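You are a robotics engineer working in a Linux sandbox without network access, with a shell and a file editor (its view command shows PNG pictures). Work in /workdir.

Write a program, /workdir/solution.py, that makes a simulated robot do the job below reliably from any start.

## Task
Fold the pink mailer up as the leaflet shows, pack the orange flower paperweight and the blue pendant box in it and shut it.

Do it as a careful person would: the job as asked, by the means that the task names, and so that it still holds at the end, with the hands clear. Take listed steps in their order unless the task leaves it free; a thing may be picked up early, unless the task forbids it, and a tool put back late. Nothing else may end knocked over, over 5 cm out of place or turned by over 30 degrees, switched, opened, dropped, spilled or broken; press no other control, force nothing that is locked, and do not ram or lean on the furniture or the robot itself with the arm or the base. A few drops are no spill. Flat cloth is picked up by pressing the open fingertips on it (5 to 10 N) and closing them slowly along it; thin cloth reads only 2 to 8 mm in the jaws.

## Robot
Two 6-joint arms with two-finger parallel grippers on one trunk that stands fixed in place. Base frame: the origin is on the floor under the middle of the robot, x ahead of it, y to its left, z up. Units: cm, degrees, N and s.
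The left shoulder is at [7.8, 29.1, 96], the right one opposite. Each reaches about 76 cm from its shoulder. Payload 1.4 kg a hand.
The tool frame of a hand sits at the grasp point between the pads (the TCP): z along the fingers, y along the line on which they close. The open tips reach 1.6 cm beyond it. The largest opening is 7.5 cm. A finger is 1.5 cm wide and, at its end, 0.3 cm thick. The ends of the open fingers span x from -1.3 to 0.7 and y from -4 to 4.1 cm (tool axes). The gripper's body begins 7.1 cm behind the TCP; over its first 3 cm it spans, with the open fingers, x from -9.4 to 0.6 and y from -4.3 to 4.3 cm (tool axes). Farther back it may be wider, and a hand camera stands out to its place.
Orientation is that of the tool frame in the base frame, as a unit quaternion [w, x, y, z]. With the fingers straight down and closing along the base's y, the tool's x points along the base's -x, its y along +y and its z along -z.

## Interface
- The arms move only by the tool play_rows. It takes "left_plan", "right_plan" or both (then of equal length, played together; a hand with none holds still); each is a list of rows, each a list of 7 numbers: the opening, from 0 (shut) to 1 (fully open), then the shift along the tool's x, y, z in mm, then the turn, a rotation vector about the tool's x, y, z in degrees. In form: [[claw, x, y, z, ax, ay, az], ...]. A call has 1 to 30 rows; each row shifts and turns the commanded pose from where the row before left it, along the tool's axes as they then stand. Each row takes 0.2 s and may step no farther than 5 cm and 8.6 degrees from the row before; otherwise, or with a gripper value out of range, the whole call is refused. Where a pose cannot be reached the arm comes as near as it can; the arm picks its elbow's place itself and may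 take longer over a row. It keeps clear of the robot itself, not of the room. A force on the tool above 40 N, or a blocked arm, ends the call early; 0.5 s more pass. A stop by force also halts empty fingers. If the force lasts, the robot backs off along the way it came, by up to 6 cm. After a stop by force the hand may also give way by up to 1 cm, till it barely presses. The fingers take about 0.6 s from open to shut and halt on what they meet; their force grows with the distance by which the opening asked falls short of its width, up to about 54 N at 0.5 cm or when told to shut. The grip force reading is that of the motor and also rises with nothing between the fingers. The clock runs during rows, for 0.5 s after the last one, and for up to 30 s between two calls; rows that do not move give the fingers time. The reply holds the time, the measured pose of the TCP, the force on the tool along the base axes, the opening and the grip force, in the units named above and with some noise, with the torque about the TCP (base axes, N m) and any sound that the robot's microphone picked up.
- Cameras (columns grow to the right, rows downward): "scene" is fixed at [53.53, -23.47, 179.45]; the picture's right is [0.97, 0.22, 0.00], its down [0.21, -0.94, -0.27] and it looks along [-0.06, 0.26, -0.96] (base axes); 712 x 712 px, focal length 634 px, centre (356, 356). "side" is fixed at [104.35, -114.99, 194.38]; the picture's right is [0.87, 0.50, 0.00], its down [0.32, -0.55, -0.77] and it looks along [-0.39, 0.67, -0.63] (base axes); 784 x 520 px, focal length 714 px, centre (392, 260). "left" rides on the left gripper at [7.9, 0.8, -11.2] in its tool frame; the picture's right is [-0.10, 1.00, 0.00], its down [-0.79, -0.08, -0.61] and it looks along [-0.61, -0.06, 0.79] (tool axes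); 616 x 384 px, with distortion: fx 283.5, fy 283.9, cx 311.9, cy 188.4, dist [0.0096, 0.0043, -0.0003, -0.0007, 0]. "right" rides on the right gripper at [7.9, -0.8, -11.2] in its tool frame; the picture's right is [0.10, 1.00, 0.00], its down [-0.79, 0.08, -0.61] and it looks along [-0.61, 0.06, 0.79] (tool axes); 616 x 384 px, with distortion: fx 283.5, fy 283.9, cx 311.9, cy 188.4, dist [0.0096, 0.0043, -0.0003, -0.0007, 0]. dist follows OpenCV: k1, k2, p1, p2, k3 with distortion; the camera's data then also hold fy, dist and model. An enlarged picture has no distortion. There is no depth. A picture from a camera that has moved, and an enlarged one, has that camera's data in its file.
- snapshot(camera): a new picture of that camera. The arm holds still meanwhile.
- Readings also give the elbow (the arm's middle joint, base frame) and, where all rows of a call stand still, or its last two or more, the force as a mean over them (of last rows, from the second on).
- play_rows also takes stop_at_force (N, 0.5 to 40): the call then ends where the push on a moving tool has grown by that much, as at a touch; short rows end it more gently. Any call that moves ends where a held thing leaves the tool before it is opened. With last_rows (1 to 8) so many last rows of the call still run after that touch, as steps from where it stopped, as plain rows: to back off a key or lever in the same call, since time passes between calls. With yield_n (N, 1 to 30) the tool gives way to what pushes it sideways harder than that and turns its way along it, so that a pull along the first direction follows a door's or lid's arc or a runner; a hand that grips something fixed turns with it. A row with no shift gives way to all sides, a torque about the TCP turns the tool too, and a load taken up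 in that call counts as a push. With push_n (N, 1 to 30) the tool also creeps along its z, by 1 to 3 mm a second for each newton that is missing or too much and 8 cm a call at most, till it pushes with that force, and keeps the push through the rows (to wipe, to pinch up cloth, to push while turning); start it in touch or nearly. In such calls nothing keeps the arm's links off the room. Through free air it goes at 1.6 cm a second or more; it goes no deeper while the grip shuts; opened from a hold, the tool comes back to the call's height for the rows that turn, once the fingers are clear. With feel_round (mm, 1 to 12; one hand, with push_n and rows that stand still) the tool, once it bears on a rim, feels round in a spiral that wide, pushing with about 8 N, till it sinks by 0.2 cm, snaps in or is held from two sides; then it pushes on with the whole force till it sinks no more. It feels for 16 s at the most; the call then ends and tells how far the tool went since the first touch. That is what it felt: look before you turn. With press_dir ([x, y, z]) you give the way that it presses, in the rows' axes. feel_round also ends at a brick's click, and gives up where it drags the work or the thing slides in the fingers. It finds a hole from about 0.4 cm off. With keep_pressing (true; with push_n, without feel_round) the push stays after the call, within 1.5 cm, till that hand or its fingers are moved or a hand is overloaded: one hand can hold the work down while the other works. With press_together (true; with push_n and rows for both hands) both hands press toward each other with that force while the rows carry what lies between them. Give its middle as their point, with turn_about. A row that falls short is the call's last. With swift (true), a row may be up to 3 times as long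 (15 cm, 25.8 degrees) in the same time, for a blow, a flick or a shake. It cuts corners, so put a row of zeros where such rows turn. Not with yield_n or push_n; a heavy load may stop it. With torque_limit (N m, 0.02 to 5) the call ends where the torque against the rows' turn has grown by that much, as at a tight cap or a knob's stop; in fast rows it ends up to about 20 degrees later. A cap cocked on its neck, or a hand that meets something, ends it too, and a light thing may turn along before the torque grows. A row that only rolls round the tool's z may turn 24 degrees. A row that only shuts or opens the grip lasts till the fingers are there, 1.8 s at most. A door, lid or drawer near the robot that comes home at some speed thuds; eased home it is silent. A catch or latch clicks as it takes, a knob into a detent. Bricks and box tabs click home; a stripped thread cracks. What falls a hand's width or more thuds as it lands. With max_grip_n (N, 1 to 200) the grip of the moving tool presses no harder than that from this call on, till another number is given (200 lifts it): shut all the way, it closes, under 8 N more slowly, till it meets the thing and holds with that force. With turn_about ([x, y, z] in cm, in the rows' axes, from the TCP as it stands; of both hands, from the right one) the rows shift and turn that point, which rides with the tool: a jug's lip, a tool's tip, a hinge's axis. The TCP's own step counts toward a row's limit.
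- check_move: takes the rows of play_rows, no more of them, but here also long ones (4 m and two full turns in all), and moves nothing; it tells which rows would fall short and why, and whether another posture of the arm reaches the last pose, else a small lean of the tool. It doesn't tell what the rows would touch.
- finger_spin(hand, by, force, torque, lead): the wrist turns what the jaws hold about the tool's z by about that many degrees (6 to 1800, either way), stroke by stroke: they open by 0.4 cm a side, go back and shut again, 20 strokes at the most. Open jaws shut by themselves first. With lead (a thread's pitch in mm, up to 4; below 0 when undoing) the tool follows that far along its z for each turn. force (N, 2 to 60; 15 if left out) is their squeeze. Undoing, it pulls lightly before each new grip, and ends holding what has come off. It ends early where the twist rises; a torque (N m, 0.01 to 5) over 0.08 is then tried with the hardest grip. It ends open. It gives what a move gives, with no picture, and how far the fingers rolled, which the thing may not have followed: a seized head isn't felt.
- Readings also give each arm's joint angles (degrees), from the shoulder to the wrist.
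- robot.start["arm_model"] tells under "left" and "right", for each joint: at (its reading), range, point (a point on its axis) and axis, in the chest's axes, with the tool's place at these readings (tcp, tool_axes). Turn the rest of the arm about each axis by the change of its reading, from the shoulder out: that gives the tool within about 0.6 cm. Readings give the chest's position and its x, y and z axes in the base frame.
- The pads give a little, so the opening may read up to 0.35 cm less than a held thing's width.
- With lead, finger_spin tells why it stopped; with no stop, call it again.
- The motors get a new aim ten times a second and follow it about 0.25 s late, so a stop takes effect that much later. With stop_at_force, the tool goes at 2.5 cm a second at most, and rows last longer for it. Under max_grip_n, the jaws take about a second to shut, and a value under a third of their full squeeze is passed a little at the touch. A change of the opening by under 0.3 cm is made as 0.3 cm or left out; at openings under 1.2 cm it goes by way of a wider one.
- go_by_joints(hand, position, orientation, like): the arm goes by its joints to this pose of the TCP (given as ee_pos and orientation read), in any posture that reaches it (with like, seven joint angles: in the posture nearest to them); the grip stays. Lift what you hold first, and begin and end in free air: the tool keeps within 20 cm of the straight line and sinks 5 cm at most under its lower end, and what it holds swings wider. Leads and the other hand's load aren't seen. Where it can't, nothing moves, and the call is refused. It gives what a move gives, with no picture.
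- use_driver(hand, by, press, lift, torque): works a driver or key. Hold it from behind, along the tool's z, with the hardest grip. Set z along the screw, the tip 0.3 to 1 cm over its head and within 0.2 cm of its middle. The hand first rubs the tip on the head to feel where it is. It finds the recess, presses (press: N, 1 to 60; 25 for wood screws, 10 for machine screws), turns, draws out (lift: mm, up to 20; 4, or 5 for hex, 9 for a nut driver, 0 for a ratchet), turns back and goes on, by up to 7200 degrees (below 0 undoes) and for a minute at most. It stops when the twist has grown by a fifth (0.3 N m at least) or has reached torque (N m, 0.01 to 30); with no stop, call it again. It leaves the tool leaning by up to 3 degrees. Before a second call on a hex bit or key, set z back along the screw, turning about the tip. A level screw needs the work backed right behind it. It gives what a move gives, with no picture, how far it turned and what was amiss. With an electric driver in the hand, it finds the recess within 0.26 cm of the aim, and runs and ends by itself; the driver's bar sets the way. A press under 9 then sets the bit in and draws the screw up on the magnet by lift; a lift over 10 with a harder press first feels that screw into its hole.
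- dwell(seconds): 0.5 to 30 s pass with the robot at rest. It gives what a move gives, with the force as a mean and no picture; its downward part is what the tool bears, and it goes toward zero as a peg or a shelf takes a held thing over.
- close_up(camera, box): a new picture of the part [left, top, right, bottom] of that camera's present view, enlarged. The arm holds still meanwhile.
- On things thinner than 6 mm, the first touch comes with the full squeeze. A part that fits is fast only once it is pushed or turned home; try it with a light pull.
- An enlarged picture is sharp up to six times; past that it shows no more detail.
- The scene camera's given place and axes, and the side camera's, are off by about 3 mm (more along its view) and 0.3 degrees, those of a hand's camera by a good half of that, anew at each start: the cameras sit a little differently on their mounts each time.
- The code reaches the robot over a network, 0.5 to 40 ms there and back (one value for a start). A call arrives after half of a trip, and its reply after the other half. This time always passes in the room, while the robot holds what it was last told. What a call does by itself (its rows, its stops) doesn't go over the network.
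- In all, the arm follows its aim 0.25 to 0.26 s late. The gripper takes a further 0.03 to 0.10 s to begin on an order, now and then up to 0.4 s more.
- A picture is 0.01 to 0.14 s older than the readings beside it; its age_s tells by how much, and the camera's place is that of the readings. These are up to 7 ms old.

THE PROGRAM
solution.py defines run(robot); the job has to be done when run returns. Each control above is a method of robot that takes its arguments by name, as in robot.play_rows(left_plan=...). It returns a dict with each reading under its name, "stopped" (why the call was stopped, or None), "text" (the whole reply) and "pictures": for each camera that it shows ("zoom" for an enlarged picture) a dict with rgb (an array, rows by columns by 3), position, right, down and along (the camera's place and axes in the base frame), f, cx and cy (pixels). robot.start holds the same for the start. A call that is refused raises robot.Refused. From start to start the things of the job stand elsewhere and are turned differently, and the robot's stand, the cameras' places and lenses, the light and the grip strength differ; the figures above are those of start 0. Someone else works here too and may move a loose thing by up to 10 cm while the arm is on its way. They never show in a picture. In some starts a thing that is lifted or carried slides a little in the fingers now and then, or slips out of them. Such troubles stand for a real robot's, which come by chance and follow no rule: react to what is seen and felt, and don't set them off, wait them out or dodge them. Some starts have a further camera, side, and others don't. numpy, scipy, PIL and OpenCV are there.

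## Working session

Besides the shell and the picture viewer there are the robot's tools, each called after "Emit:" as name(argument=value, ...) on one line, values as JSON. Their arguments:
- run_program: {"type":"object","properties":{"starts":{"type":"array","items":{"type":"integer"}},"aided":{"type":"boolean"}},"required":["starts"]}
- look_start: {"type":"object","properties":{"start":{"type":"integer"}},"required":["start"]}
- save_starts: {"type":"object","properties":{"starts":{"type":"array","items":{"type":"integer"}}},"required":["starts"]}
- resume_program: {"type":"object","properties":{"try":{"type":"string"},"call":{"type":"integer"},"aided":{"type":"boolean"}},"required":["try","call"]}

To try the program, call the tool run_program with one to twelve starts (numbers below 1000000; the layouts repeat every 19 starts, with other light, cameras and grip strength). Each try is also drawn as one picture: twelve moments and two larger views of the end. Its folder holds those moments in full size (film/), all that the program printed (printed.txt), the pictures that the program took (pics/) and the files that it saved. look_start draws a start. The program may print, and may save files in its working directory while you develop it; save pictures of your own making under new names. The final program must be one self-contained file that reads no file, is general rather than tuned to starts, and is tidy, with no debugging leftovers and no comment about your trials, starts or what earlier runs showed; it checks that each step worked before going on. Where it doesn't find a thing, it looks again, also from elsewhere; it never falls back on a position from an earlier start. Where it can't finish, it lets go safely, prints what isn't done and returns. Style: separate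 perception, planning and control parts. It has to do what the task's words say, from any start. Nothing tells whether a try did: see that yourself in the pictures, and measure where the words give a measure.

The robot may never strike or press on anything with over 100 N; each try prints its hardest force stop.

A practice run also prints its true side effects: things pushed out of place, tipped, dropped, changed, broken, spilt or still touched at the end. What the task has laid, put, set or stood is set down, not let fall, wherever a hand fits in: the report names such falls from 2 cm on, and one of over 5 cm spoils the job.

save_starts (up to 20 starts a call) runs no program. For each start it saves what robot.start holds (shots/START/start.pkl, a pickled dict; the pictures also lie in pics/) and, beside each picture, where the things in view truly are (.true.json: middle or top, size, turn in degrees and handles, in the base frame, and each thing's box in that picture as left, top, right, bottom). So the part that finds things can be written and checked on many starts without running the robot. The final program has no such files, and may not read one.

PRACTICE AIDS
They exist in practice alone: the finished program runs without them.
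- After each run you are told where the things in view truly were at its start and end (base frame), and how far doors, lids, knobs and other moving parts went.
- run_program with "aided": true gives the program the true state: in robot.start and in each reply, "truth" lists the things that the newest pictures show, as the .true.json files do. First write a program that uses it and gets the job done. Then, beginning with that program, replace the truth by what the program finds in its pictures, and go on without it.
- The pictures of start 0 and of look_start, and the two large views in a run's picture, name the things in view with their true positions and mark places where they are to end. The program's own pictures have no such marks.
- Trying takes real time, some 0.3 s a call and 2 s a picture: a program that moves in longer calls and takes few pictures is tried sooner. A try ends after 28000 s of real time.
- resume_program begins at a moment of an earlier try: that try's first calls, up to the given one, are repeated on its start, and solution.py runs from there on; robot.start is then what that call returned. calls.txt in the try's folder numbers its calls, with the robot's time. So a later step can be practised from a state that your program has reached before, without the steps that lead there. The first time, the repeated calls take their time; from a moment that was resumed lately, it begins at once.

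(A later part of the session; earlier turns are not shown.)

```bash
cd /workdir && cat src/e_steps.py
```

```text
# ============================================================================ planning: ways to touch and hold

FRONT, BACK, LID, TUCK = "front wall", "back wall", "lid", "tuck flap"
RIGID = 1000  # how steady a hand has to be that has hold of card
BOTH_FINGERS, FLARE = np.r_[FINGER_BALLS, FINGER_BALLS * [1, -1, 1, 1]], 30


def angle_between(a, b):
    return np.degrees(np.arccos(np.clip((a * b).sum(-1), -1, 1)))


def beyond(x, limit, width):
    return (np.maximum(x - limit, 0) / width) ** 2


def rise(R, way):
    """The angle by which a hand, from its tips to its wrist, runs along a way."""
    return 90 - angle_between(-R[..., 2], way)


def wedge(R, way):
    """The same for whichever of the fingers' two edges runs along it less: the straight one, or the one that flares."""
    return np.minimum(rise(R, way), 90 - angle_between(-R[..., 2] * cos(FLARE) - R[..., 0] * sin(FLARE), way) + 4)


def whichever(R):
    return np.zeros(len(R))


def upright(width):
    return lambda R: (angle_between(-R[..., 2], Z) / width) ** 2


def with_jaws(closing, pointing):
    """Both attitudes in which the jaws close along one way and point along another."""
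    return np.array([np.c_[np.cross(y, pointing), y, pointing] for y in (closing, -closing)])


def swung(attitudes, axis, angles):
    return (turn(axis, np.array(angles))[:, None] @ attitudes).reshape(-1, 3, 3)


PRESS_GAP, PINCH_GAP = 5.0, 3.4
LEVEL_JAWS = swung(swung(FINGERS_DOWN, Y, range(-56, 57, 8)), Z, range(0, 360, 15))


def on_face(point, normal, gap=0.0):
    return lambda R: point + normal * (gap + tip_reach(R, normal))[..., None]


def outward(panel):
    """+1 for a panel of the right side, -1 for one of the left."""
    return 1 if panel.startswith("right") else -1


def side_flap(side):
    return side + " outer wall", side + " wall top", side + " inner wall"


def pushing(mailer, panel, u, v, also=()):
    """The station at which shut fingertips push on a panel's outer face."""
    origin, axes = mailer.frames()[panel]
    point, normal, sides = mailer.on(panel, u, v), -axes[:, 2], PANEL_SIDES[panel]

    def stand_off(R):
        local = (point + BOTH_FINGERS[:, :3] @ transpose(R) - origin) @ axes
        beside = np.maximum((local[..., :2] @ sides[:, :2].T + sides[:, 2]).max(-1), 0)
        bulge = BOTH_FINGERS[:, 3] ** 2 - beside**2
        return np.maximum(tip_reach(R, normal), np.where(bulge > 0, np.sqrt(np.abs(bulge)) + local[..., 2], -9).max(-1))

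    def liking(R):
        return ((stand_off(R) - tip_reach(R, normal)) / 0.9) ** 2 + beyond(-rise(R, normal), -8, 25) + upright(55)(R)

    place = lambda R: point + normal * (CARD / 2 + stand_off(R))[..., None]
    return Station(place, liking, mailer=mailer, touching=(panel, *also))


def round_the_edge(first, panel):
    """Stations that lead from beyond a panel's free edge to behind it."""
    axes = first.mailer.frames()[panel][1]
    behind, past = -1.1 * axes[:, 2], 2.5 * axes @ PANELS[panel][2]
    station = lambda shift, back, touching: Station(
        lambda R: first.place(R) + shift - back * R[..., 2], first.liking, mailer=first.mailer, touching=touching, steady=20, attitudes=first.attitudes)
    return [station(behind + past, 3, ()), station(behind + past, 0, ()), station(behind, 0, (panel,))]


def under_the_edge(mailer, panel, spots, liking, attitudes=None):
    """Stations that slide shut fingertips under a raised edge, clear of the table, on which they would jam."""
    return [Station(on_face(mailer.at(u, v), Z, height), liking, touching=(panel,), steady=20, attitudes=attitudes)
            for (u, v), height in zip(spots, (2.5, 0.5, 0.5))]


class Hold:
    """A way for the helping hand to keep the mailer in place: it presses with a force, or pinches."""

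    def __init__(self, stations, attitudes=None, press=3.0, pinch=0.0, thickness=CARD):
        self.stations, self.attitudes, self.press, self.pinch, self.thickness = stations, attitudes, press, pinch, thickness


def pressing_base(mailer, spots, states, front=-HALF_DEPTH):
    """The holds that press on the base, behind a line, with both tips of the open jaws, so that it can't turn either."""
    holds = []
    for u, v in spots:
        fits = lambda R, v=v: beyond(np.abs(R[..., 1] @ mailer.way(0, PRESS_GAP / 2)), v - front, 0.15)
        above = Station(on_face(mailer.at(u, v, 2.5), Z, CARD), lambda R, fits=fits: upright(38)(R) + fits(R), PRESS_GAP, touching=("base",))
        down = [Station(on_face(mailer.at(u, v), Z, CARD), upright(38 * len(states)), PRESS_GAP, state, ("base",), steady=30) for state in states]
        holds.append(Hold([above, *down], mailer.axes @ LEVEL_JAWS, press=19))
    return holds


def pinching(mailer, panel, spots, states, press=3.0):
    normal, pointing = mailer.facing(panel), -mailer.frames()[panel][1] @ PANELS[panel][2]
    attitudes = swung(with_jaws(normal, pointing), normal, range(-60, 61, 10))
    holds, touching = [], (panel,)
    for spot in spots:
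        point = mailer.on(panel, *spot)
        stations = [Station(point - 4.5 * pointing, upright(30), PINCH_GAP, mailer),
                    Station(point, whichever, PINCH_GAP, mailer, touching, steady=30)]
        stations += [Station(point, whichever, CARD, state, touching, steady=30) for state in states]
        holds.append(Hold(stations, attitudes, press, pinch=25))
    return holds


def holding_blank(mailer, s, states):
    """The holds that keep the blank down from its right (+1) or left side, once the front wall stands."""
    return pressing_base(mailer, [(s * u, 0) for u in (1, 4)], states) + pinching(mailer, FRONT, [(s * u, -8.2) for u in (3, 5.5, -3)], states, 9)


def pinching_side(mailer, side, states):
    """The holds that pinch a finished side wall from above."""
    across, touching, holds = mailer.way(1, 0), (*side_flap(side), side + " front ear", side + " back ear"), []
    attitudes = swung(with_jaws(across, -Z), across, range(-30, 61, 5))
    for v in (-1.5, 1):
        point = mailer.at(outward(side) * 8.45, v, 3.2)
        stations = [Station(point + 4.5 * Z, upright(40), PINCH_GAP + 0.5, mailer),
                    Station(point, whichever, PINCH_GAP + 0.5, mailer, touching, steady=30)]
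        stations += [Station(point, whichever, 1, state, touching, steady=30) for state in states]
        holds.append(Hold(stations, attitudes, press=8, pinch=15, thickness=1))
    return holds


class Plan:
    """The poses of the working hand for one step, and of the helping hand if there is one."""

    def __init__(self, cost, hand, poses, hold=None, hold_poses=None):
        self.cost, self.hand, self.poses, self.hold, self.hold_poses = cost, hand, poses, hold, hold_poses


RESTING = {hand: arm_balls(hand, REST, 0) for hand in SIDE}


def plan_alone(scene, hand, stations, attitudes=None):
    cost, poses, _ = Course(scene, hand, stations, attitudes).best(RESTING[OTHER[hand]], REST)
    return Plan(cost, hand, poses)


def plan_with_help(scene, hand, stations, holds, attitudes=None):
    work = Course(scene, hand, stations, attitudes)
    cost, poses, free = work.best()
    plans = [Plan(cost + 300, hand, poses)]
    push = max((station.strain[:3] * [1, 1, 0] for station in stations), key=np.linalg.norm)
    for rank, hold in enumerate(holds):
        if cost + rank + 3 < min(cheapest(plans).cost, RISKY):
            *first, last = hold.stations
            pressing = [last.straining(force - hold.press * Z * (not last.load.any())) for force in (0 * push, -push)]
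            helper = Course(scene, OTHER[hand], first + pressing, hold.attitudes)
            balls = helper.best(free[::max(1, len(free) // 4)], REST)[2]
            work_cost, poses, balls = work.best(balls[-2:], REST)
            hold_cost, hold_poses, _ = helper.best(balls, REST)
            plans.append(Plan(work_cost + hold_cost + rank, hand, poses, hold, hold_poses[:-1]))
    return cheapest(plans)


def cheapest(plans):
    return min(plans, key=lambda plan: plan.cost)


# ============================================================================ planning: the steps

SPRING_BACK = 0.6  # the share of a fold that stays
STRADDLE_GAP, STRADDLE_PRESS = 7.4, 25
PROPPED = 85  # the back wall's angle at which its ear fits under a side wall's top, and its wing is clear of it
SNUG = 89  # the one at which the ear lies quite level
CREASED, ROLLED = (52, 55, 36), (90, 80, 100)  # the folds of a side flap
TABLE_FRICTION = 0.3
FREE_EDGES = {FRONT: [(3, -10.37), (-3, -10.37)], "inner wall": [(19.88, -2.4), (19.88, 2.4)], "back ear": [(13.22, 7.3)]}


def plan_lift_edge(scene, panel, roll):
    """One fingertip stands behind a flat panel's crease, the other at its edge; the hand then rolls over the first."""
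    mailer = scene.mailer
    out = mailer.axes @ PANELS[panel][2]
    along = np.cross(out, Z)
    attitudes = swung(with_jaws(out, -Z), out, range(-30, 31, 6))
    plans = []
    for u, v in FREE_EDGES[panel.replace("left ", "").replace("right ", "")]:
        foot = mailer.at(u * PANELS[panel][2][0] or u, v, CARD) - out * (STRADDLE_GAP - 0.8)

        def place(height, foot=foot):
            return lambda R: foot + R[..., 1] * np.sign(R[..., 1] @ out)[..., None] * STRADDLE_GAP / 2 + Z * (height + 0.55 * np.abs(R[..., 2, :1]))

        stations = [Station(place(height), lambda R: (R[..., 2, 0] / 0.3) ** 2, STRADDLE_GAP, touching=tuple(PANELS), steady=60, turned=turn(along, angle))
                    for height, angle in ((2.5, -2.5), (0, -2.5), (0, roll / 2), (0, roll), (3, roll))]
        down = -STRADDLE_PRESS * Z
        stations[1:4] = [station.straining(np.r_[down, share * np.cross(-out * STRADDLE_GAP / 2, down)]) for station, share in zip(stations[1:4], (0.5, 0.9, 0.8))]
        for hand in SIDE:
            plans.append(plan_alone(scene, hand, stations, attitudes))
            plans[-1].foot, plans[-1].along, plans[-1].roll = foot, along, roll
    return cheapest(plans)


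def fold_angles(start, top, step):
    return np.linspace(start, top, int(np.ceil((top - start) / step)) + 1)


def as_sweep(plan, mailer, panel, angles, force, limits):
    """Marks a plan as one whose last poses push a panel through these angles: with that force at first, and up to the limits."""
    plan.panel, plan.angles, plan.force = panel, angles, force
    plan.pushes = [limit * mailer.folded({panel: angle}).facing(panel) for angle, limit in zip(angles, limits)]
    return plan


def plan_front_wall(scene, top):
    mailer = scene.mailer
    out, start = mailer.way(0, -1), mailer.folds[FRONT]
    angles = np.r_[fold_angles(start + 10, 125, 23), fold_angles(125, top, 12)[1:]]
    low = lambda R: beyond(-wedge(R, out), -38, 5) + upright(60)(R) + (R[..., 0] @ out / 0.6) ** 2
    plans = []
    for hand, s in SIDE.items():
        u, stations = -2.7 * s, []
        for angle in angles:
            state = mailer.folded({FRONT: angle})
            normal = -state.facing(FRONT)
            way, least = (out, 14) if angle < 100 else (normal, 12)
            liking = low if angle < 50 else lambda R, way=way, least=least: beyond(-wedge(R, way), -least, 8) + upright(50)(R)
            seen = state.folded({FRONT: angle + 25}) if angle < 100 else state
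            spot = state.on(FRONT, u, -np.interp(angle, [45, 80, 115, 145], [9.25, 8.8, 8.8, 9.2]))
            station = Station(on_face(spot, normal, CARD / 2), liking, mailer=seen, touching=(FRONT,))
            stations.append(station.straining(-normal * np.interp(angle, [130, 150], [7.5, 14])))
        entry = under_the_edge(mailer, FRONT, [(u, -12.5), (u, -11.8), (u, -9.4)], low)
        if start > 40:
            entry = round_the_edge(pushing(mailer, FRONT, u, -9.3), FRONT)
        holds = pressing_base(mailer, [(s * a, 2.8) for a in (-0.5, 1.5, 3.5)], [mailer, mailer.folded({FRONT: top})], front=0.9)
        plans.append(plan_with_help(scene, hand, entry + stations, holds))
    return as_sweep(cheapest(plans), mailer, FRONT, angles, 3, np.interp(angles, [90, 125], [6, 16]))


def about_back_crease(mailer, angle):
    return turn(mailer.way(1, 0), angle - mailer.folds[BACK])


def ear_stroke(mailer, ear, top):
    """Stations at which the open jaws slide onto an ear that is a little raised, and turn the back wall up by it."""
    s, slant = outward(ear), 48
    held, wall = mailer.folded({ear: slant}), mailer.frames()[BACK][1]
    gap = np.clip((4.73 * sin(min(mailer.folds[ear], slant)) + 0.8) / cos(slant), 2.6, 4.5)
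    depth = (0.2 + gap / 2 * cos(slant)) / sin(slant)
    grip = lambda state: state.on(ear, s * (EAR_U + depth), 7.4)
    normal, touching, out = held.facing(ear), (ear, BACK), wall @ [s, 0, 0]
    attitudes = swung(with_jaws(normal, -held.frames()[ear][1] @ [s, 0, 0]), normal, range(-50, 51, 5))
    stations = [Station(grip(held) + shift, whichever, gap, state, touching, steady=steady, attitudes=attitudes)
                for shift, state, steady in ((4.3 * out + 2.5 * wall[:, 2], mailer, 0), (3.9 * out, mailer, 50), (0, held, 50))]
    for angle in fold_angles(mailer.folds[BACK], top, 16)[1:]:
        state = held.folded({BACK: angle})
        stations.append(Station(grip(state), upright(120), CARD, state, touching, -3 * Z, 50, about_back_crease(mailer, angle), attitudes))
    return stations


def plan_back_wall(scene, ear, top=88):
    """The wrist needs two strokes for it; the base is held all the while, since it would tip up between them."""
    states = [scene.mailer] + [scene.mailer.folded({BACK: 21, ear: 26})] * int(scene.mailer.folds[BACK] < 14)
    strokes = [ear_stroke(state, ear, angle) for state, angle in zip(states, (52, top)[-len(states):])]
    stations = sum(strokes, [])
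    holds = holding_blank(scene.mailer, -outward(ear), [station.mailer for station in stations[::3] + stations[-1:]])
    plan = plan_with_help(scene, ear.split()[0], stations, holds)
    plan.strokes = list(zip(states, (plan.poses[:len(strokes[0])], plan.poses[len(strokes[0]):])))
    plan.cost += 3 * (88 - top)
    return cheapest([plan, plan_back_wall(scene, ear, top - 8)]) if plan.cost > FAIR and plan.hold and top == 88 else plan


def plan_ear(scene, ear, top):
    mailer, s, is_front = scene.mailer, outward(ear), "front" in ear
    if is_front:  # the ear would jam on the base if its wall tipped inward
        mailer = mailer.folded({FRONT: 86})
        holds = pinching(mailer, FRONT, [(-s * u, -8.2) for u in (3, 5.5)], [mailer])
    else:
        holds = holding_blank(mailer, -s, [mailer])
    angles = np.r_[mailer.folds[ear], fold_angles(mailer.folds[ear] + 10, top, 27)]
    wall = mailer.folds[PANELS[ear][0]]
    first = np.clip((1.1 + 1.9 * cos(wall)) / max(sin(wall), 0.1), 2.4, 4)  # keeps the fingertips off the table
    heights = np.interp(angles, [0, 60, 150], [first, 2.4, 1.6])
    stations = [pushing(mailer.folded({ear: angle}), ear, s * min(13 - 0.4 * height, 12), (-1 if is_front else 1) * (HALF_DEPTH + height))
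                for angle, height in zip(angles, heights)]
    strained = [station.straining(3.5 * station.mailer.facing(ear)) for station in stations[1:]]
    plan = plan_with_help(scene, ear.split()[0], round_the_edge(stations[0], ear) + strained, holds)
    return as_sweep(plan, mailer, ear, angles[1:], 1, np.full(len(angles) - 1, 9))


def propping(mailer, ear, states):
    """The hold that pinches a folded back ear and turns the back wall upright by it."""
    mailer, s, start = mailer.folded({ear: 90}), outward(ear), mailer.folds[BACK]
    grip = lambda angle: mailer.folded({BACK: angle}).on(ear, s * 11.1, 7.6)
    touching, across = (ear, ear.replace("back", "front")), mailer.way(1, 0)
    stations = [Station(lambda R: grip(start) - 4.5 * R[..., 2], whichever, 3, mailer, touching), Station(grip(start), whichever, 3, mailer, touching, steady=50)]
    steps = [(angle, force, mailer.folded({BACK: angle})) for angle, force in zip(np.linspace(start, PROPPED, 4)[1:], (6, 11, 13))]
    for angle, force, state in steps + [(SNUG, 13, states[-1])] + [(PROPPED, 13, state) for state in states]:
        stations.append(Station(grip(angle), whichever, CARD, state, touching, -force * Z, RIGID, about_back_crease(mailer, angle)))
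    for station in stations[:4]:
        station.alone = True
    return Hold(stations, swung(with_jaws(across, -Z), across, range(-20, 31, 2)), press=2, pinch=28)


def crease_top_stations(mailer, side):
    """Shut fingers raise a side flap from under its edge, and end lying across the top of its outer wall."""
    s, (outer, top, inner), v = outward(side), side_flap(side), -1
    out = mailer.way(s, 0)
    touching = (outer, top, inner, side + " front ear", side + " back ear")
    leaning = lambda lean: swung(swung(with_jaws(out, -Z), np.cross(Z, out), [lean]), Z, range(-36, 37, 6))
    liking = lambda R: (R[..., 0] @ out / 0.4) ** 2
    station = lambda place, lean, state: Station(place, liking, 0, state, touching, steady=3, attitudes=leaning(lean))
    stations = [station(mailer.at(s * u, v, height), 42, mailer) for u, height in ((21.3, 2.7), (21, 0.7), (18.6, 0.7))]
    for folds, reach, lean in (((12, 8, 36), 2.8, 45), ((32, 8, 38), 2.7, 55), ((55, 8, 36), 2.6, 65), ((78, 7, 33), 2.6, 75), ((90, 10, 45), 2.4, 80), ((90, 12, 58), 2.2, 83)):
        state = mailer.folded(dict(zip((outer, top, inner), folds)))
        stations.append(station(on_face(state.on(inner, s * (INNER_U + reach), v), -state.facing(inner), CARD / 2), lean, state))
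    stations.append(station(mailer.at(s * 7.1, v, 6.6), 83, mailer.folded({outer: 90, top: 17, inner: 75})).straining(-28 * Z - 9 * out))
    stations.append(station(mailer.at(s * 6.8, v, 5.9), 80, mailer.folded({outer: 90, top: 90, inner: 40})).straining(-26 * Z - 3 * out))
    return stations


def roll_stations(mailer, side):
    """Open jaws take a creased side flap between them, stand its outer wall up and swing its inner wall down."""
    s, (outer, top, inner) = outward(side), side_flap(side)
    out = mailer.way(s, 0)
    touching = (outer, top, inner, side + " front ear", side + " back ear")
    forward_leans = swung(with_jaws(out, -Z), mailer.way(1, 0), range(0, 45, 3))
    inward = lambda tilt: Z * sin(tilt) - out * cos(tilt)

    def station(place, tilt, gap, state, load):
        return Station(place, lambda R: (R[..., 2, 0] / 0.9) ** 2, gap, state, touching, load, 3, turn(np.cross(Z, out), tilt), forward_leans)

    stations, start = [], mailer.folds[outer]
    for angle, reach, spare, force, tilt in ((start, 7.5, 0.9, 0, 38), (start, 3.8, 0.8, 0, 38), (start / 2 + 45, 3.8, 0, 2, 41), (90, 3.9, 0, 3.5, 44)):
        state = mailer.folded({outer: angle})
        outer_tip = state.on(outer, s * (WALL_U + reach), 0, -CARD / 2 - spare)
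        stations.append(station(outer_tip + inward(tilt) * FULL_GAP / 2, tilt, FULL_GAP, state, force * state.facing(outer)))
    stations.append(station(outer_tip + inward(42) * 2.9, 42, 5.8, state, force * state.facing(outer)))
    for swing, reach, tilt in ((88, 3.8, 32), (115, 3.7, 20), (135, 3.6, 10), (150, 3.5, 4), (163, 3.4, 0)):
        state = mailer.folded({outer: 90, top: 0.55 * swing, inner: 0.45 * swing})
        inner_tip = state.on(inner, s * (INNER_U + reach), 0, -CARD)
        gap = (WALL_U + CARD / 2 - (inner_tip - mailer.origin) @ out) / cos(tilt)
        stations.append(station(inner_tip - inward(tilt) * gap / 2, tilt, gap, state, -3 * out - 1.5 * Z))
    return stations + [station(mailer.at(s * 8.4, 0, 2.4), -5, 1.5, mailer.folded(dict(zip(side_flap(side), ROLLED))), -1.5 * out)]


def plan_side(scene, side):
    """Creases a side flap's top unless that is done, and rolls the flap in."""
    outer, top, inner = side_flap(side)
    s, mailer = outward(side), scene.mailer
    standing = mailer.folded({BACK: PROPPED + 2})
    first = crease_top_stations(standing, side) if mailer.folds[top] < 30 else []
    second = roll_stations(standing.folded(dict(zip(side_flap(side), CREASED))) if first else standing, side)
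    second[0].steady = 0
    states = [second[k].mailer for k in (3, 6, 8)]
    propped = mailer.folds[OTHER[side] + " outer wall"] < 80
    holds = [propping(mailer, OTHER[side] + " back ear", states)] if propped else pinching_side(mailer, OTHER[side], states)
    plan = plan_with_help(scene, side, first + second, holds)
    plan.propped = propped
    plan.creasing, plan.rolling, last = plan.poses[:len(first)], plan.poses[len(first):-1], plan.poses[-1]
    plan.rocking = [Pose(last.tip - mailer.way(s * shift, 0), turn(mailer.way(0, s), tilt) @ last.R, 0, last.load) for shift, tilt in ((0, 7), (0.4, -7))]
    return plan


def holding_tray(mailer, hand, states):
    """The holds by which a hand keeps the finished tray in place."""
    s = outward(hand)
    return pinching(mailer, FRONT, [(s * u, -8.2) for u in (3, -3, 5.5)], states) + pinching_side(mailer, hand, states)


def plan_turn(scene, hand, panel, spot, leans, top):
    """The jaws pinch a standing flap and turn it about its crease."""
    mailer = scene.mailer
    axes = mailer.frames()[panel][1]
    attitudes = swung(with_jaws(axes[:, 2], -axes @ PANELS[panel][2]), axes[:, 2], leans)
    point, touching = mailer.on(panel, *spot), (panel,)
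    stations = [Station(lambda R: point - 4.5 * R[..., 2], whichever, 3.5, touching=touching), Station(point, whichever, 3.5, touching=touching, steady=50)]
    angles = fold_angles(mailer.folds[panel], top, 19)[1:]
    for state in [mailer.folded({panel: angle}) for angle in angles]:
        stations.append(Station(state.on(panel, *spot), upright(150), CARD, state, touching, steady=50, turned=state.frames()[panel][1] @ axes.T))
    plan = plan_with_help(scene, hand, stations, holding_tray(mailer, OTHER[hand], [stations[-1].mailer]), attitudes)
    plan.panel, plan.angles = panel, angles
    return plan


def plan_turn_wing(scene, wing, top):
    s = outward(wing)
    return plan_turn(scene, wing.split()[0], wing, (s * (WING_U + 2.7), 16.3), s * np.arange(45, 81, 5), top)


def plan_turn_tuck_flap(scene, top):
    return cheapest(plan_turn(scene, hand, TUCK, (outward(hand) * 4.5, TUCK_V + 2.3), -outward(hand) * np.arange(0, 91, 10), top) for hand in SIDE)


def astride_lid(mailer, flap, stroke):
    """Stations at which one finger is behind the lid and the other before it, on a flap.

    The stroke lists (u, v, the lid's fold, the flap's fold, the fingers' room before and behind the lid, their push).
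    """
    stations = []
    for u, v, lid, fold, ahead, behind, push in stroke:
        state, turned = mailer.folded({LID: lid, flap: fold}), turn(mailer.way(1, 0), lid - mailer.folds[LID])
        stations.append(Station(state.on(LID, u, v, (ahead - behind) / 2), upright(70), ahead + behind, state, (flap, LID, TUCK), push, 50, turned))
    return stations


def along_lid(mailer, leans):
    axes = mailer.frames()[LID][1]
    return swung(with_jaws(axes[:, 2], -axes[:, 1]), axes[:, 2], leans)


def plan_squeeze_wing(scene, wing):
    """The jaws wipe a half folded wing toward the lid and shut on both."""
    mailer, s, hand = scene.mailer, outward(wing), wing.split()[0]
    inward, start = mailer.way(-s, 0), mailer.folds[wing]
    stations = astride_lid(mailer, wing, [(s * u, v, mailer.folds[LID], fold, ahead, behind, force * inward) for u, v, fold, ahead, behind, force in (
        (13.5, 18.5, start, 2.4, 1.6, 0), (12.2, 16.3, start, 2.4, 1.6, 0), (8.4, 16.3, 90, 2.4, 1.1, 3), (6.6, 16.3, 122, 2.6, 0.6, 3.5),
        (5.1, 16.3, 135, 2.7, 0.4, 3), (5.1, 16.3, 150, 2.1, 0.15, 1), (5.1, 16.3, 90, 5.2, 2.3, 0), (11, 22, 90, 5.2, 2.3, 0))])
    attitudes = along_lid(mailer, s * np.arange(-55, -14, 5))
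    leading = np.maximum(-attitudes[..., 2] @ inward, -(attitudes[..., 2] * cos(40) + attitudes[..., 0] * sin(40)) @ inward)
    plan = plan_with_help(scene, hand, stations, holding_tray(mailer, OTHER[hand], [stations[3].mailer]), attitudes[leading < 0.1])
    plan.shut, plan.held = 5, 5
    return plan


def plan_squeeze_tuck_flap(scene, tipped=None):
    """The jaws wipe the half folded tuck flap toward the lid and shut on both; then they may tip the lid forward."""
    mailer = scene.mailer
    lid = rest = mailer.folds[LID]
    along = -mailer.frames()[LID][1][:, 1]
    slanting = np.interp(mailer.folds[TUCK], (45, 70), (0.9, 2.3))  # keeps the finger from missing a steep flap's edge
    stroke = [(0, TUCK_V + above, lid, fold, ahead, behind, force * along) for above, fold, ahead, behind, force in (
        (5, mailer.folds[TUCK], slanting, 5.5 - slanting, 0), (1.8, 62, 2.3, 3.2, 2), (0.1, 92, 2.9, 2.6, 5), (-1.5, 118, 2.9, 2, 5),
        (-2.8, 130, 3.0, 0.6, 5), (-4, 136, 3.3, 0.3, 3), (-4, 136, 3.3, 0.2, 2))]
    if tipped:
        stroke += [(0, TUCK_V - 4, angle, 136, 3.3, 0.2, -3 * Z) for angle in np.linspace(lid, tipped, 5)[1:]]
        rest = max(SPRING_BACK * tipped, lid)
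    held = len(stroke) - 1
    stroke += [(0, TUCK_V + above, rest, fold, ahead, behind, NO_LOAD) for above, fold, ahead, behind in (
        (-4, 136, 3.3, 0.2), (-3.3, 90, 5.4, 1.1), (2, 84, 5.4, 1.1))]
    plan = cheapest(plan_alone(scene, hand, astride_lid(mailer, TUCK, stroke), along_lid(mailer, range(-35, 36, 5))) for hand in SIDE)
    plan.shut, plan.held = 6, held
    return plan


def plan_shut(scene):
    """One fingertip presses the lid down while the other keeps the tuck flap in, till that is behind the front wall."""
    mailer, across = scene.mailer, scene.mailer.way(1, 0)
    start, stations = mailer.folds[LID], []
    stroke = [(start, 0, 7.4, 5, 0), (start, 0, 7.4, 0, 0)]
    if start < 77:
        tucking = (50, 0, 7.4, 2), (50, 0, 5.5, 2), (51, 0, 4.3, 3), (52, 1, 3.3, 3), (64, 10, 3.4, 4), (77, 15, 3.6, 5)
        least_lean, least_gap = np.interp(start, (52, 64, 77), (0, 10, 15)), np.interp(start, (52, 77), (3.3, 3.6))
        stroke += [(angle, max(lean, least_lean), max(gap, least_gap), 0, force) for angle, lean, gap, force in tucking]
    for angle, lean, gap, above, force in stroke + [(82, 5, 4.6, 0, 5), (90, -3, 4.7, 0, 6), (90, -3, 7.4, 4, 0)]:
        state, turned = mailer.folded({LID: max(angle, start)}), turn(across, lean)
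        place = state.on(LID, 0, TUCK_V - 3.7, -CARD / 2) + turned @ mailer.way(0, -gap / 2) + above * Z
        stations.append(Station(place, upright(70), gap, state, (LID, TUCK, FRONT), -force * Z, 50, turned))
    stations[-2] = stations[-2].straining(-13 * Z)
    attitudes = swung(with_jaws(mailer.way(0, 1), -Z), mailer.way(0, 1), range(-24, 25, 6))
    return cheapest(plan_alone(scene, hand, stations, attitudes) for hand in SIDE)
```

```bash
cd /workdir && sed -n 36,70p src/e_move.py; cat src/f_skills.py
```

```text
def plan_leg(scene, goal, longest):
    """Places that lead the mailer part of the way to a goal, round the other things."""
    start = scene.mailer.place
    goal = np.r_[goal[:2], start[2] + wrap(goal[2] - start[2])]
    via, chance = (start + goal) / 2, np.random.default_rng(0)
    for spread in ([6, 7, 18], [2, 2, 8]):
        vias = via + np.r_[[[0, 0, 0]], chance.normal(0, spread, (160, 3))]
        paths = np.r_[np.linspace(start, vias, 7)[:-1], np.linspace(vias, goal, 7)]
        room = scene.room_for(paths)
        need = np.minimum(np.minimum(room[0] + 0.4 * stride(paths, start), room[-1] + 0.4 * stride(paths, goal)), 2)
        gone = np.cumsum(np.r_[np.zeros((1, len(vias))), stride(paths[1:], paths[:-1])], 0)
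        best = (gone[-1] + 6 * np.maximum(need - room, 0).sum(0) - 30 * np.minimum(room.min(0), 0) + np.maximum(30 - paths[6, :, 0], 0)).argmin()
        via = vias[best]
    length = gone[-1, best] / np.ceil(gone[-1, best] / longest)
    return np.array([np.interp(np.linspace(0, length, 5), gone[:, best], values) for values in paths[:, best].T]).T


def plan_drag(scene, places):
    """Both hands press on parts of the mailer that lie flat, well apart, and slide it through places."""
    states, courses = [scene.mailer.put(place) for place in places], {hand: [] for hand in SIDE}
    for panel, spot in PRESS_SPOTS.items():
        points = np.array([state.at(*spot, CARD) for state in states])
        if scene.table.distance(points).max() < -2 and scene.mailer.on(panel, *spot)[2] < TABLE + 1.3:
            stations = [Station(on_face(points[0], Z, 2.5), upright(35), touching=tuple(PANELS))]
            stations += [Station(on_face(point, Z), upright(70), 0, state, tuple(PANELS), steady=3).straining(-DRAG_PRESS * Z) for point, state in zip(points, states)]
            for hand in SIDE:
                course = Course(scene, hand, stations, keep=200)
                courses[hand].append((course.best(None, REST), course, np.array(spot)))
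    pairs = []
    for (left_cost, left_poses, left_balls), _, left_spot in courses["left"]:
        for (right_cost, *_), course, right_spot in courses["right"]:
            span = np.linalg.norm(left_spot - right_spot)
            if span > 14 and (states[2].at(*left_spot) - states[2].at(*right_spot))[1] > 0:


# ============================================================================ control: skills

EMPTY = 0.1  # what shut jaws read with nothing between them
BACK_OFF = -4.5 * Z  # in the hand's axes


class Hands(Body):
    """Carries out plans."""

    def __init__(self, robot):
        super().__init__(robot)
        self.eyes = Eyes(robot, self.arms)
        self.helper, self.held, self.pinching, self.way_back = None, None, False, BACK_OFF
        self.failures = 0  # of the step in hand
        self.locked = set()  # the sides whose tabs have clicked home

    def approach(self, scene, hand, pose):
        """Brings a hand near the mailer, and makes sure that this hasn't been moved meanwhile."""
        self.travel(scene, hand, pose)
        if self.failures < 3 and not self.helper and not self.eyes.in_place(scene.mailer):
            raise Moved("the mailer isn't where it was")

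    def rest(self, scene):
        """Takes both arms out of the way, the upper one first."""
        for hand in sorted(SIDE, key=lambda hand: -self.arms[hand].tip[2]) * 3:
            arm = self.arms[hand]
            try:
                if not arm.at_rest:
                    self.travel(scene, hand, Pose(*forward(hand, REST), FULL_GAP))
                if arm.adrift:
                    self.send_afresh(hand)
            except (Stuck, self.robot.Refused):
                with suppress(Stuck):
                    self.move(hand, [arm.aim.but(3 * Z - 3 * arm.aim.R[:, 2], load=NO_LOAD)], step=1.5)

    def release(self, scene):
        """Frees both hands from whatever they hold or press on, the helping one last."""
        for hand in sorted(SIDE, key=lambda hand: hand == self.helper):
            arm = self.arms[hand]
            if scene.distance(arm.tip) < 5:
                with suppress(Stuck):
                    self.let_go(hand, min(arm.gap + 3, FULL_GAP))
                    self.move(hand, [arm.aim.but(3 * Z)], step=1.5)
        self.helper = None

    def enter(self, hand, poses, step=1.0):
        """Leads a hand exactly through poses at which it should meet nothing yet."""
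        arm = self.arms[hand]
        self.trim(hand, 0.3, 1)
        self.move(hand, [*poses, poses[-1]], step)
        if np.linalg.norm(arm.tip - arm.aim.tip) > 1.8:
            raise Stuck(f"the {hand} hand met something on its way in")
        self.trim(hand, 0.3, 1)

    def pinch(self, hand, force, thickness=CARD):
        """Shuts the jaws on card, and makes sure that they have it."""
        self.set_jaws(hand, 0, force)
        if not EMPTY < self.arms[hand].gap < thickness + 0.5:
            raise Stuck(f"the {hand} hand missed the card")

    def take_hold(self, scene, plan):
        hand, hold, poses = OTHER[plan.hand], plan.hold, plan.hold_poses
        self.approach(scene, hand, poses[0])
        self.helper, self.way_back = hand, (poses[0].tip - poses[1].tip) @ poses[1].R
        self.enter(hand, poses[1:2], 1.2)
        gap = 0 if hold.pinch else poses[1].gap
        if hold.pinch:
            self.pinch(hand, hold.pinch, hold.thickness)
        turning = [pose.but(gap=0) for pose in poses[2:5] if pose.load.any()]
        self.move(hand, [poses[1].but(gap=gap, load=-hold.press * Z), *turning], step=0.6, swing=3)
        self.held, self.pinching = self.arms[hand].aim, bool(hold.pinch)

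    def let_go(self, hand, gap=PINCH_GAP, way=BACK_OFF):
        """Unloads a hand, opens it if it is shut on something, and draws it back."""
        arm = self.arms[hand]
        pose = arm.aim.but(load=NO_LOAD)
        if hand == self.helper:
            self.helper, way = None, self.way_back
        if EMPTY < arm.gap < gap or arm.gap > max(pose.gap, EMPTY) + 0.1:
            self.move(hand, [pose] + [pose.but(gap=gap)] * 3, max_grip_n=200)
            pose = pose.but(gap=gap)
        self.move(hand, [pose, pose.but(pose.R @ way)], step=1.5)

    def work(self, hand, poses, step=1.0, swing=4.0, share=1.0, **options):
        """Moves the working hand, on past stops for card that leaves the jaws, while a helping hand takes up its sideways push."""
        arm = self.arms[hand]
        for _ in range(4):
            plans = {name: [] for name in (hand, self.helper) if name}
            for pose in poses:
                rows = arm.rows_along([pose], step, swing)
                plans[hand] += rows
                if self.helper:
                    plans[self.helper] += self.rows_to_resist(pose.tip, -share * pose.load[:3] * [1, 1, 0], len(rows))
            if self.play(plans, **options):
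                return
            poses = poses[np.argmin([pose.distance(arm.aim.but(gap=arm.gap)) for pose in poses]):]

    def rows_to_resist(self, point, push, count):
        """Rows in which the helping hand builds up a push that acts at a point."""
        helper, held = self.arms[self.helper], self.held
        twist = np.cross(point - held.tip, push) * self.pinching
        loads = np.linspace(helper.aim.load, np.r_[push[:2], held.load[2], twist], count + 1)[1:]
        return [row for load in loads for row in helper.rows_to(held.but(load=load))]

    def steer(self, hand, poses, most, tolerance=0.3, tries=2, step=1.0):
        """Leads the fingertips through poses, pushing harder, up to a limit, where they lag behind."""
        arm, extra = self.arms[hand], np.zeros(3)
        for pose in poses:
            for _ in range(tries + 2 * (pose is poses[-1])):
                load = pose.load[:3] + extra
                load *= min(1, most / max(np.linalg.norm(load), 1e-6))
                self.work(hand, [pose.but(load=load)], step)
                lag = pose.tip - arm.tip
                extra = load - pose.load[:3] + 0.7 * np.linalg.solve(arm.compliance() + 0.08 * np.eye(3), lag)
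                if np.linalg.norm(lag) < tolerance:
                    break

    def slide_in(self, hand, poses, most):
        """Slides the fingertips through poses, easing them off the table where they jam on it; gives the lag that is left."""
        arm, load = self.arms[hand], np.zeros(3)
        self.move(hand, poses, step=0.9)
        for _ in range(5):
            lag = poses[-1].tip - arm.tip
            if np.linalg.norm(lag) < 0.45:
                break
            load += lag * [1.1, 1.1, 2.8]
            load *= min(1, most / np.linalg.norm(load))
            self.work(hand, [poses[-1].but(load=load)])
        return np.linalg.norm(poses[-1].tip - arm.tip)

    def push_along(self, hand, poses, pushes, force, lead=5):
        """Pushes the fingertips along a path, aiming just ahead of them, and harder, up to the given pushes, where they stall."""
        arm, path = self.arms[hand], finely([pose.but(load=push) for pose, push in zip(poses, pushes)], 0.25)
        tips, last = np.array([pose.tip for pose in path]), len(path) - 1
        at, push, aside, stalls = 0, force, np.zeros(3), 0
        while at < last - 1 and stalls < 6:
            aim = min(at + lead, last)
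            way = unit(path[at].load[:3])
            self.work(hand, [path[aim].but(load=push * way + aside)], step=1.3, swing=6)
            now = at + np.linalg.norm(tips[at:aim + 8] - arm.tip, axis=1).argmin()
            off, tangent = tips[now] - arm.tip, unit(tips[min(now + 2, last)] - tips[max(now - 2, 0)])
            aside = 0.7 * aside + 0.5 * np.linalg.solve(arm.compliance() + 0.08 * np.eye(3), off - tangent * (off @ tangent))
            aside /= max(np.linalg.norm(aside) / 2.5, 1)
            push = np.clip(push + 2.2 * (0.8 - min((now - at) / (aim - at), 1.3)), 0, max(np.linalg.norm(path[now].load), 6 + stalls))
            stalls = 0 if now > at + 1 else stalls + 1
            at = now

    def lift_edge(self, scene, plan):
        hand, low = plan.hand, plan.poses[1]
        down = -STRADDLE_PRESS * Z

        def rolled(angle, share=1.0):
            T = turn(plan.along, angle)
            tip = plan.foot + T @ (low.tip - plan.foot)
            return Pose(tip, T @ low.R, 0, np.r_[down, share * np.cross(plan.foot - tip, down)])

        self.approach(scene, hand, plan.poses[0])
        self.move(hand, [low.but(0.4 * Z), low.but(0.4 * Z)], step=1)
        self.trim(hand)
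        self.move(hand, [low.but(load=-4 * Z), low.but(load=down)], step=1)
        self.set_jaws(hand, 0, (16, 19, 14)[self.failures % 3])
        self.move(hand, [rolled(0, share) for share in (0.3, 0.6, 0.8, 1)] + [rolled(angle) for angle in np.arange(2.5, plan.roll + 2.6, 2.5)])
        self.wait(3)
        last, gap = self.arms[hand].aim, min(self.arms[hand].gap + 0.7, FULL_GAP)
        easing = [last.but(gap=gap + share * (FULL_GAP - gap), load=(1 - share) * last.load) for share in (0, 0, 0.15, 0.3, 0.45, 0.6, 0.8, 1)]
        self.move(hand, [*easing, plan.poses[-1].but(gap=FULL_GAP)], step=1.5, max_grip_n=200)

    def sweep(self, scene, plan):
        """Folds a panel well past its place and holds it there, so that it springs back to its place."""
        hand, entry = plan.hand, len(plan.poses) - len(plan.angles)
        self.take_hold(scene, plan)
        self.travel(scene, hand, plan.poses[0])
        self.trim(hand, 0.3, 1)
        if self.slide_in(hand, plan.poses[1:entry], 2 * plan.force + 2) > 1.6:
            raise Stuck(f"the fingertips didn't get behind the {plan.panel}")
        self.push_along(hand, plan.poses[entry - 1:], plan.pushes[:1] + plan.pushes, plan.force)
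        self.wait(10)
        reached = np.argmin([np.linalg.norm(pose.tip - self.arms[hand].tip) for pose in plan.poses[entry:]])
        clear = np.abs(plan.angles - (SPRING_BACK * plan.angles[reached] - 22)).argmin()
        back = plan.poses[entry + clear:entry + max(reached, clear + 1)][::-1]
        self.work(hand, [*back, back[-1].but(-0.5 * unit(plan.pushes[clear]) - 5 * back[-1].R[:, 2])], step=1.5)
        self.let_go(self.helper)

    def turn_pinched(self, hand, poses, grip, swing):
        """Pinches card at the first pose, turns it through the others, holds it there, and lets go of it on the way back."""
        self.pinch(hand, grip)
        turning = [pose.but(gap=0) for pose in poses[1:]]
        self.work(hand, turning, step=0.6, swing=swing)
        self.wait(10)
        self.work(hand, turning[-2:-4:-1], step=0.6, swing=swing)
        self.let_go(hand, poses[0].gap)

    def turn_by_ear(self, scene, plan):
        self.take_hold(scene, plan)
        for mailer, poses in plan.strokes:
            self.travel(scene.having(mailer), plan.hand, poses[0])
            self.enter(plan.hand, poses[1:3], 0.9)
            self.turn_pinched(plan.hand, poses[2:], 45, 3)
        self.let_go(self.helper)

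    def turn_flap(self, scene, plan):
        self.take_hold(scene, plan)
        self.travel(scene, plan.hand, plan.poses[0])
        self.enter(plan.hand, plan.poses[1:2], 1.2)
        self.turn_pinched(plan.hand, plan.poses[1:], 35, 4)
        self.let_go(self.helper)

    def squeeze_flap(self, scene, plan):
        hand, poses = plan.hand, plan.poses
        if plan.hold:
            self.take_hold(scene, plan)
        self.approach(scene, hand, poses[0])
        self.trim(hand)
        self.work(hand, poses[1:plan.shut], step=0.5, max_grip_n=20)
        self.steer(hand, poses[plan.shut - 1:plan.shut], 9, tolerance=0.45)
        self.work(hand, [poses[plan.shut]] * 3 + poses[plan.shut:plan.held + 1], step=0.6, swing=3, max_grip_n=25)
        self.wait(10)
        self.work(hand, [pose for pose in poses[plan.held + 1:] for _ in range(2)], max_grip_n=200)
        if plan.hold:
            self.let_go(self.helper)

    def shut_lid(self, scene, plan):
        hand, (above, near, *closing, away) = plan.hand, plan.poses
        self.approach(scene, hand, above)
        self.trim(hand)
        self.move(hand, [near], step=0.6, max_grip_n=25)
        self.steer(hand, closing, 9, step=0.4)
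        self.work(hand, [closing[-1].but(load=-force * Z) for force in (10, 10, 18, 18)])
        self.wait(10)
        self.work(hand, [closing[-1].but(load=NO_LOAD)] + [away.but(-3.7 * Z)] * 3 + [away], max_grip_n=200)

    def crease_top(self, scene, plan, slip):
        hand, poses = plan.hand, [pose.but(slip) for pose in plan.creasing]
        inward = -scene.mailer.way(outward(hand), 0)
        self.travel(scene, hand, poses[0])
        self.trim(hand, 0.3, 1)
        self.move(hand, poses[1:3], step=1)
        self.steer(hand, poses[3:4], 5)
        outer, top, inner = side_flap(hand)
        slip = self.eyes.slip(scene.mailer.folded({outer: 10, top: 9, inner: 33}))
        poses = [pose.but(slip) for pose in poses]
        self.steer(hand, poses[4:-1], 5)
        presses = [poses[-2].but(load=side * inward - down * Z) for down, side in ((6, 3), (12, 6), (18, 9), (24, 10), (28, 8))]
        self.work(hand, [pose for press in presses for pose in (press, press)] + [poses[-1].but(load=3 * inward - 26 * Z)], share=0.7)
        self.wait(10)
        last = poses[-1]
        self.work(hand, [last, last.but(2 * Z), last.but(3 * Z - 4 * last.R[:, 2])])

    def short_of_helper(self, hand, start, goal):
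        """The pose, as far from one toward another as may be, in which the working arm's wrist just clears the helping one's."""
        helper = self.arms[self.helper].sent_balls(self.held)
        poses = [start.toward(goal, share) for share in np.linspace(1, 0.5, 6)]
        return next((pose for pose in poses if arm_clearance(self.arms[hand].sent_balls(pose), helper) > -0.9), poses[-1])

    def roll_in(self, scene, plan, slip):
        """Rolls a creased side flap in and rocks the jaws on it; tells whether its tab clicked home."""
        hand, arm = plan.hand, self.arms[plan.hand]
        self.travel(scene, hand, plan.rolling[0].but(slip))
        self.trim(hand)
        self.steer(hand, [pose.but(slip) for pose in plan.rolling[1:]], 6, step=0.6)
        self.heard = ""
        level, farthest = (pose.but(slip) for pose in plan.rocking)
        for grip in (12, 15, 19, 15):
            if plan.propped and grip == 15:  # the back ear has to make way for the wall's top
                self.held = self.held.turned(scene.mailer.at(0, HALF_DEPTH), turn(scene.mailer.way(1, 0), SNUG - PROPPED))
            tilted = self.short_of_helper(hand, level, farthest)
            self.work(hand, [tilted.but(gap=arm.gap + 0.6)] * 2, swing=3, max_grip_n=200)
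            self.work(hand, [tilted] * 3, max_grip_n=grip)
            for _ in range(2):  # one stroke lifts the tab over the base, the other sinks it into its slot
                self.work(hand, [level.but((arm.tip - level.tip) * Z + 0.2 * Z, load=level.load + np.r_[3 * Z, 0, 0, 0])] * 2, swing=2)
                self.work(hand, [tilted.but(load=tilted.load - np.r_[1.5 * Z, 0, 0, 0])] * 2, swing=2)
                if "click" in self.heard:
                    break
            if "click" in self.heard:
                break
        self.work(hand, [level.but(load=NO_LOAD)], swing=2)
        self.let_go(hand, PINCH_GAP if "click" in self.heard else FULL_GAP)
        return "click" in self.heard

    def fold_side(self, scene, plan):
        """Creases and rolls in a side flap, following the mailer where it slides meanwhile."""
        self.take_hold(scene, plan)
        standing = scene.mailer.folded({BACK: PROPPED} if plan.propped else {})

        def followed():
            slip = self.eyes.slip(standing)
            return scene.having(standing.put(standing.place + slip)), plan, slip

        if plan.creasing:
            self.crease_top(*followed())
            standing = standing.folded(dict(zip(side_flap(plan.hand), CREASED)))
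        if self.roll_in(*followed()):
            self.locked.add(plan.hand)
        self.let_go(self.helper)

    def shift(self, scene, plan):
        hand, poses = plan.hand, plan.poses
        self.approach(scene, hand, poses[0])
        self.enter(hand, poses[1:2], 1.5)
        self.pinch(hand, 20)
        self.move(hand, [pose.but(gap=0) for pose in poses[2:]], step=1.5, swing=4)
        self.let_go(hand, way=(poses[0].tip - poses[1].tip) @ poses[1].R)

    def pull_out(self, scene, plan):
        hand, (above, *sliding) = plan.hand, plan.poses
        pull = np.r_[TABLE_FRICTION * 2 * DRAG_PRESS * unit(sliding[-1].tip - sliding[0].tip), 0, 0, 0]
        self.take_hold(scene, plan)
        self.travel(scene, hand, above)
        self.move(hand, [sliding[0].but(load=NO_LOAD), sliding[0]] + [pose.but(load=pose.load + pull) for pose in sliding + sliding[-1:]], step=0.5)
        self.let_go(hand)
        self.let_go(self.helper)

    def drag(self, scene, plan, press=DRAG_PRESS):
        routes = {"left": plan.poses, "right": plan.hold_poses}
        self.travel(scene, "left", routes["left"][0])
        self.approach(scene, "right", routes["right"][0])

        def pressed(poses):
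            sliding = [b.but(load=press * (TABLE_FRICTION * unit(b.tip - a.tip) - Z)) for a, b in zip(poses[1:], poses[2:])]
            return [poses[1], poses[1].but(load=-press * Z), *sliding, sliding[-1], poses[-1], poses[-1].but(3 * Z)]

        self.move_both({hand: pressed(poses) for hand, poses in routes.items()}, step=0.8)

    def take_item(self, scene, plan, spot):
        """Grips an item, after looking on the way down whether it is still in its place; gives the hand's pose."""
        hand, item, arm = plan.hand, plan.item, self.arms[plan.hand]
        above, take = plan.poses[:2]
        self.travel(scene, hand, above)
        for lower in (take.but(2.8 * Z), None):
            seen = spot(self.eyes.view(hand), item.name) or spot(self.eyes.view("scene"), item.name)
            off = np.inf if seen is None else np.linalg.norm(seen.foot - item.foot)
            if self.failures < (5 if seen else 2) and (seen or lower) and (off > 1.5 or item.name == BOX and abs(wrap(seen.yaw - item.yaw, 180)) > 12):
                raise Moved(f"the {item.name} isn't where it was")
            if off < 1.5:
                take = plan.poses[1].but(take.R[:, 1] * ((seen.foot - item.foot) @ take.R[:, 1]))
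            self.move(hand, [take.but(2.8 * Z) if lower else take] * 2, step=1.5 if lower else 0.8)
            self.trim(hand, 0.15 if lower else 0.2, 1 + bool(lower))
        if arm.tip[2] < take.tip[2] + 0.7:
            self.set_jaws(hand, 0, 14)
        if arm.aim.gap or not plan.is_held(arm.gap):
            scene.misses.append(take)
            self.move(hand, [take] * 3 + [above], step=1.5, max_grip_n=200)
            raise Stuck(f"the jaws missed the {item.name}")
        return take

    def carry(self, scene, plan, spot):
        """Takes an item and sets it down: in its new place, or back in the old one if the way there is barred."""
        hand, arm = plan.hand, self.arms[plan.hand]
        above, _, over, put = plan.poses
        take = self.take_item(scene, plan, spot)
        holds = lambda: plan.is_held(arm.gap)
        for high, low in ((over, put), (above, take)):
            with suppress(Stuck):
                self.move(hand, [arm.aim.but(max(above.tip[2] - arm.aim.tip[2], 0) * Z, gap=0)], step=1.5)
                if holds():
                    self.travel(plan.others, hand, high.but(gap=0), plan.cargo)
                    self.trim(hand, 0.2, 1)
                if holds():
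                    return self.set_down(hand, low)
        raise Stuck(f"the {plan.item.name} " + ("can't be set down" if holds() else "slipped out"))

    def set_down(self, hand, pose):
        arm = self.arms[hand]
        self.move(hand, [pose.but(gap=0), pose.but(gap=0, load=-2 * Z)], step=0.8)
        free = pose.but(gap=min(arm.gap + 1.1, FULL_GAP))
        self.move(hand, [free] * 3, max_grip_n=200)
        self.move(hand, [free.but((TABLE + CARRYING + 0.5 - pose.tip[2]) * Z)], step=1.2)
```

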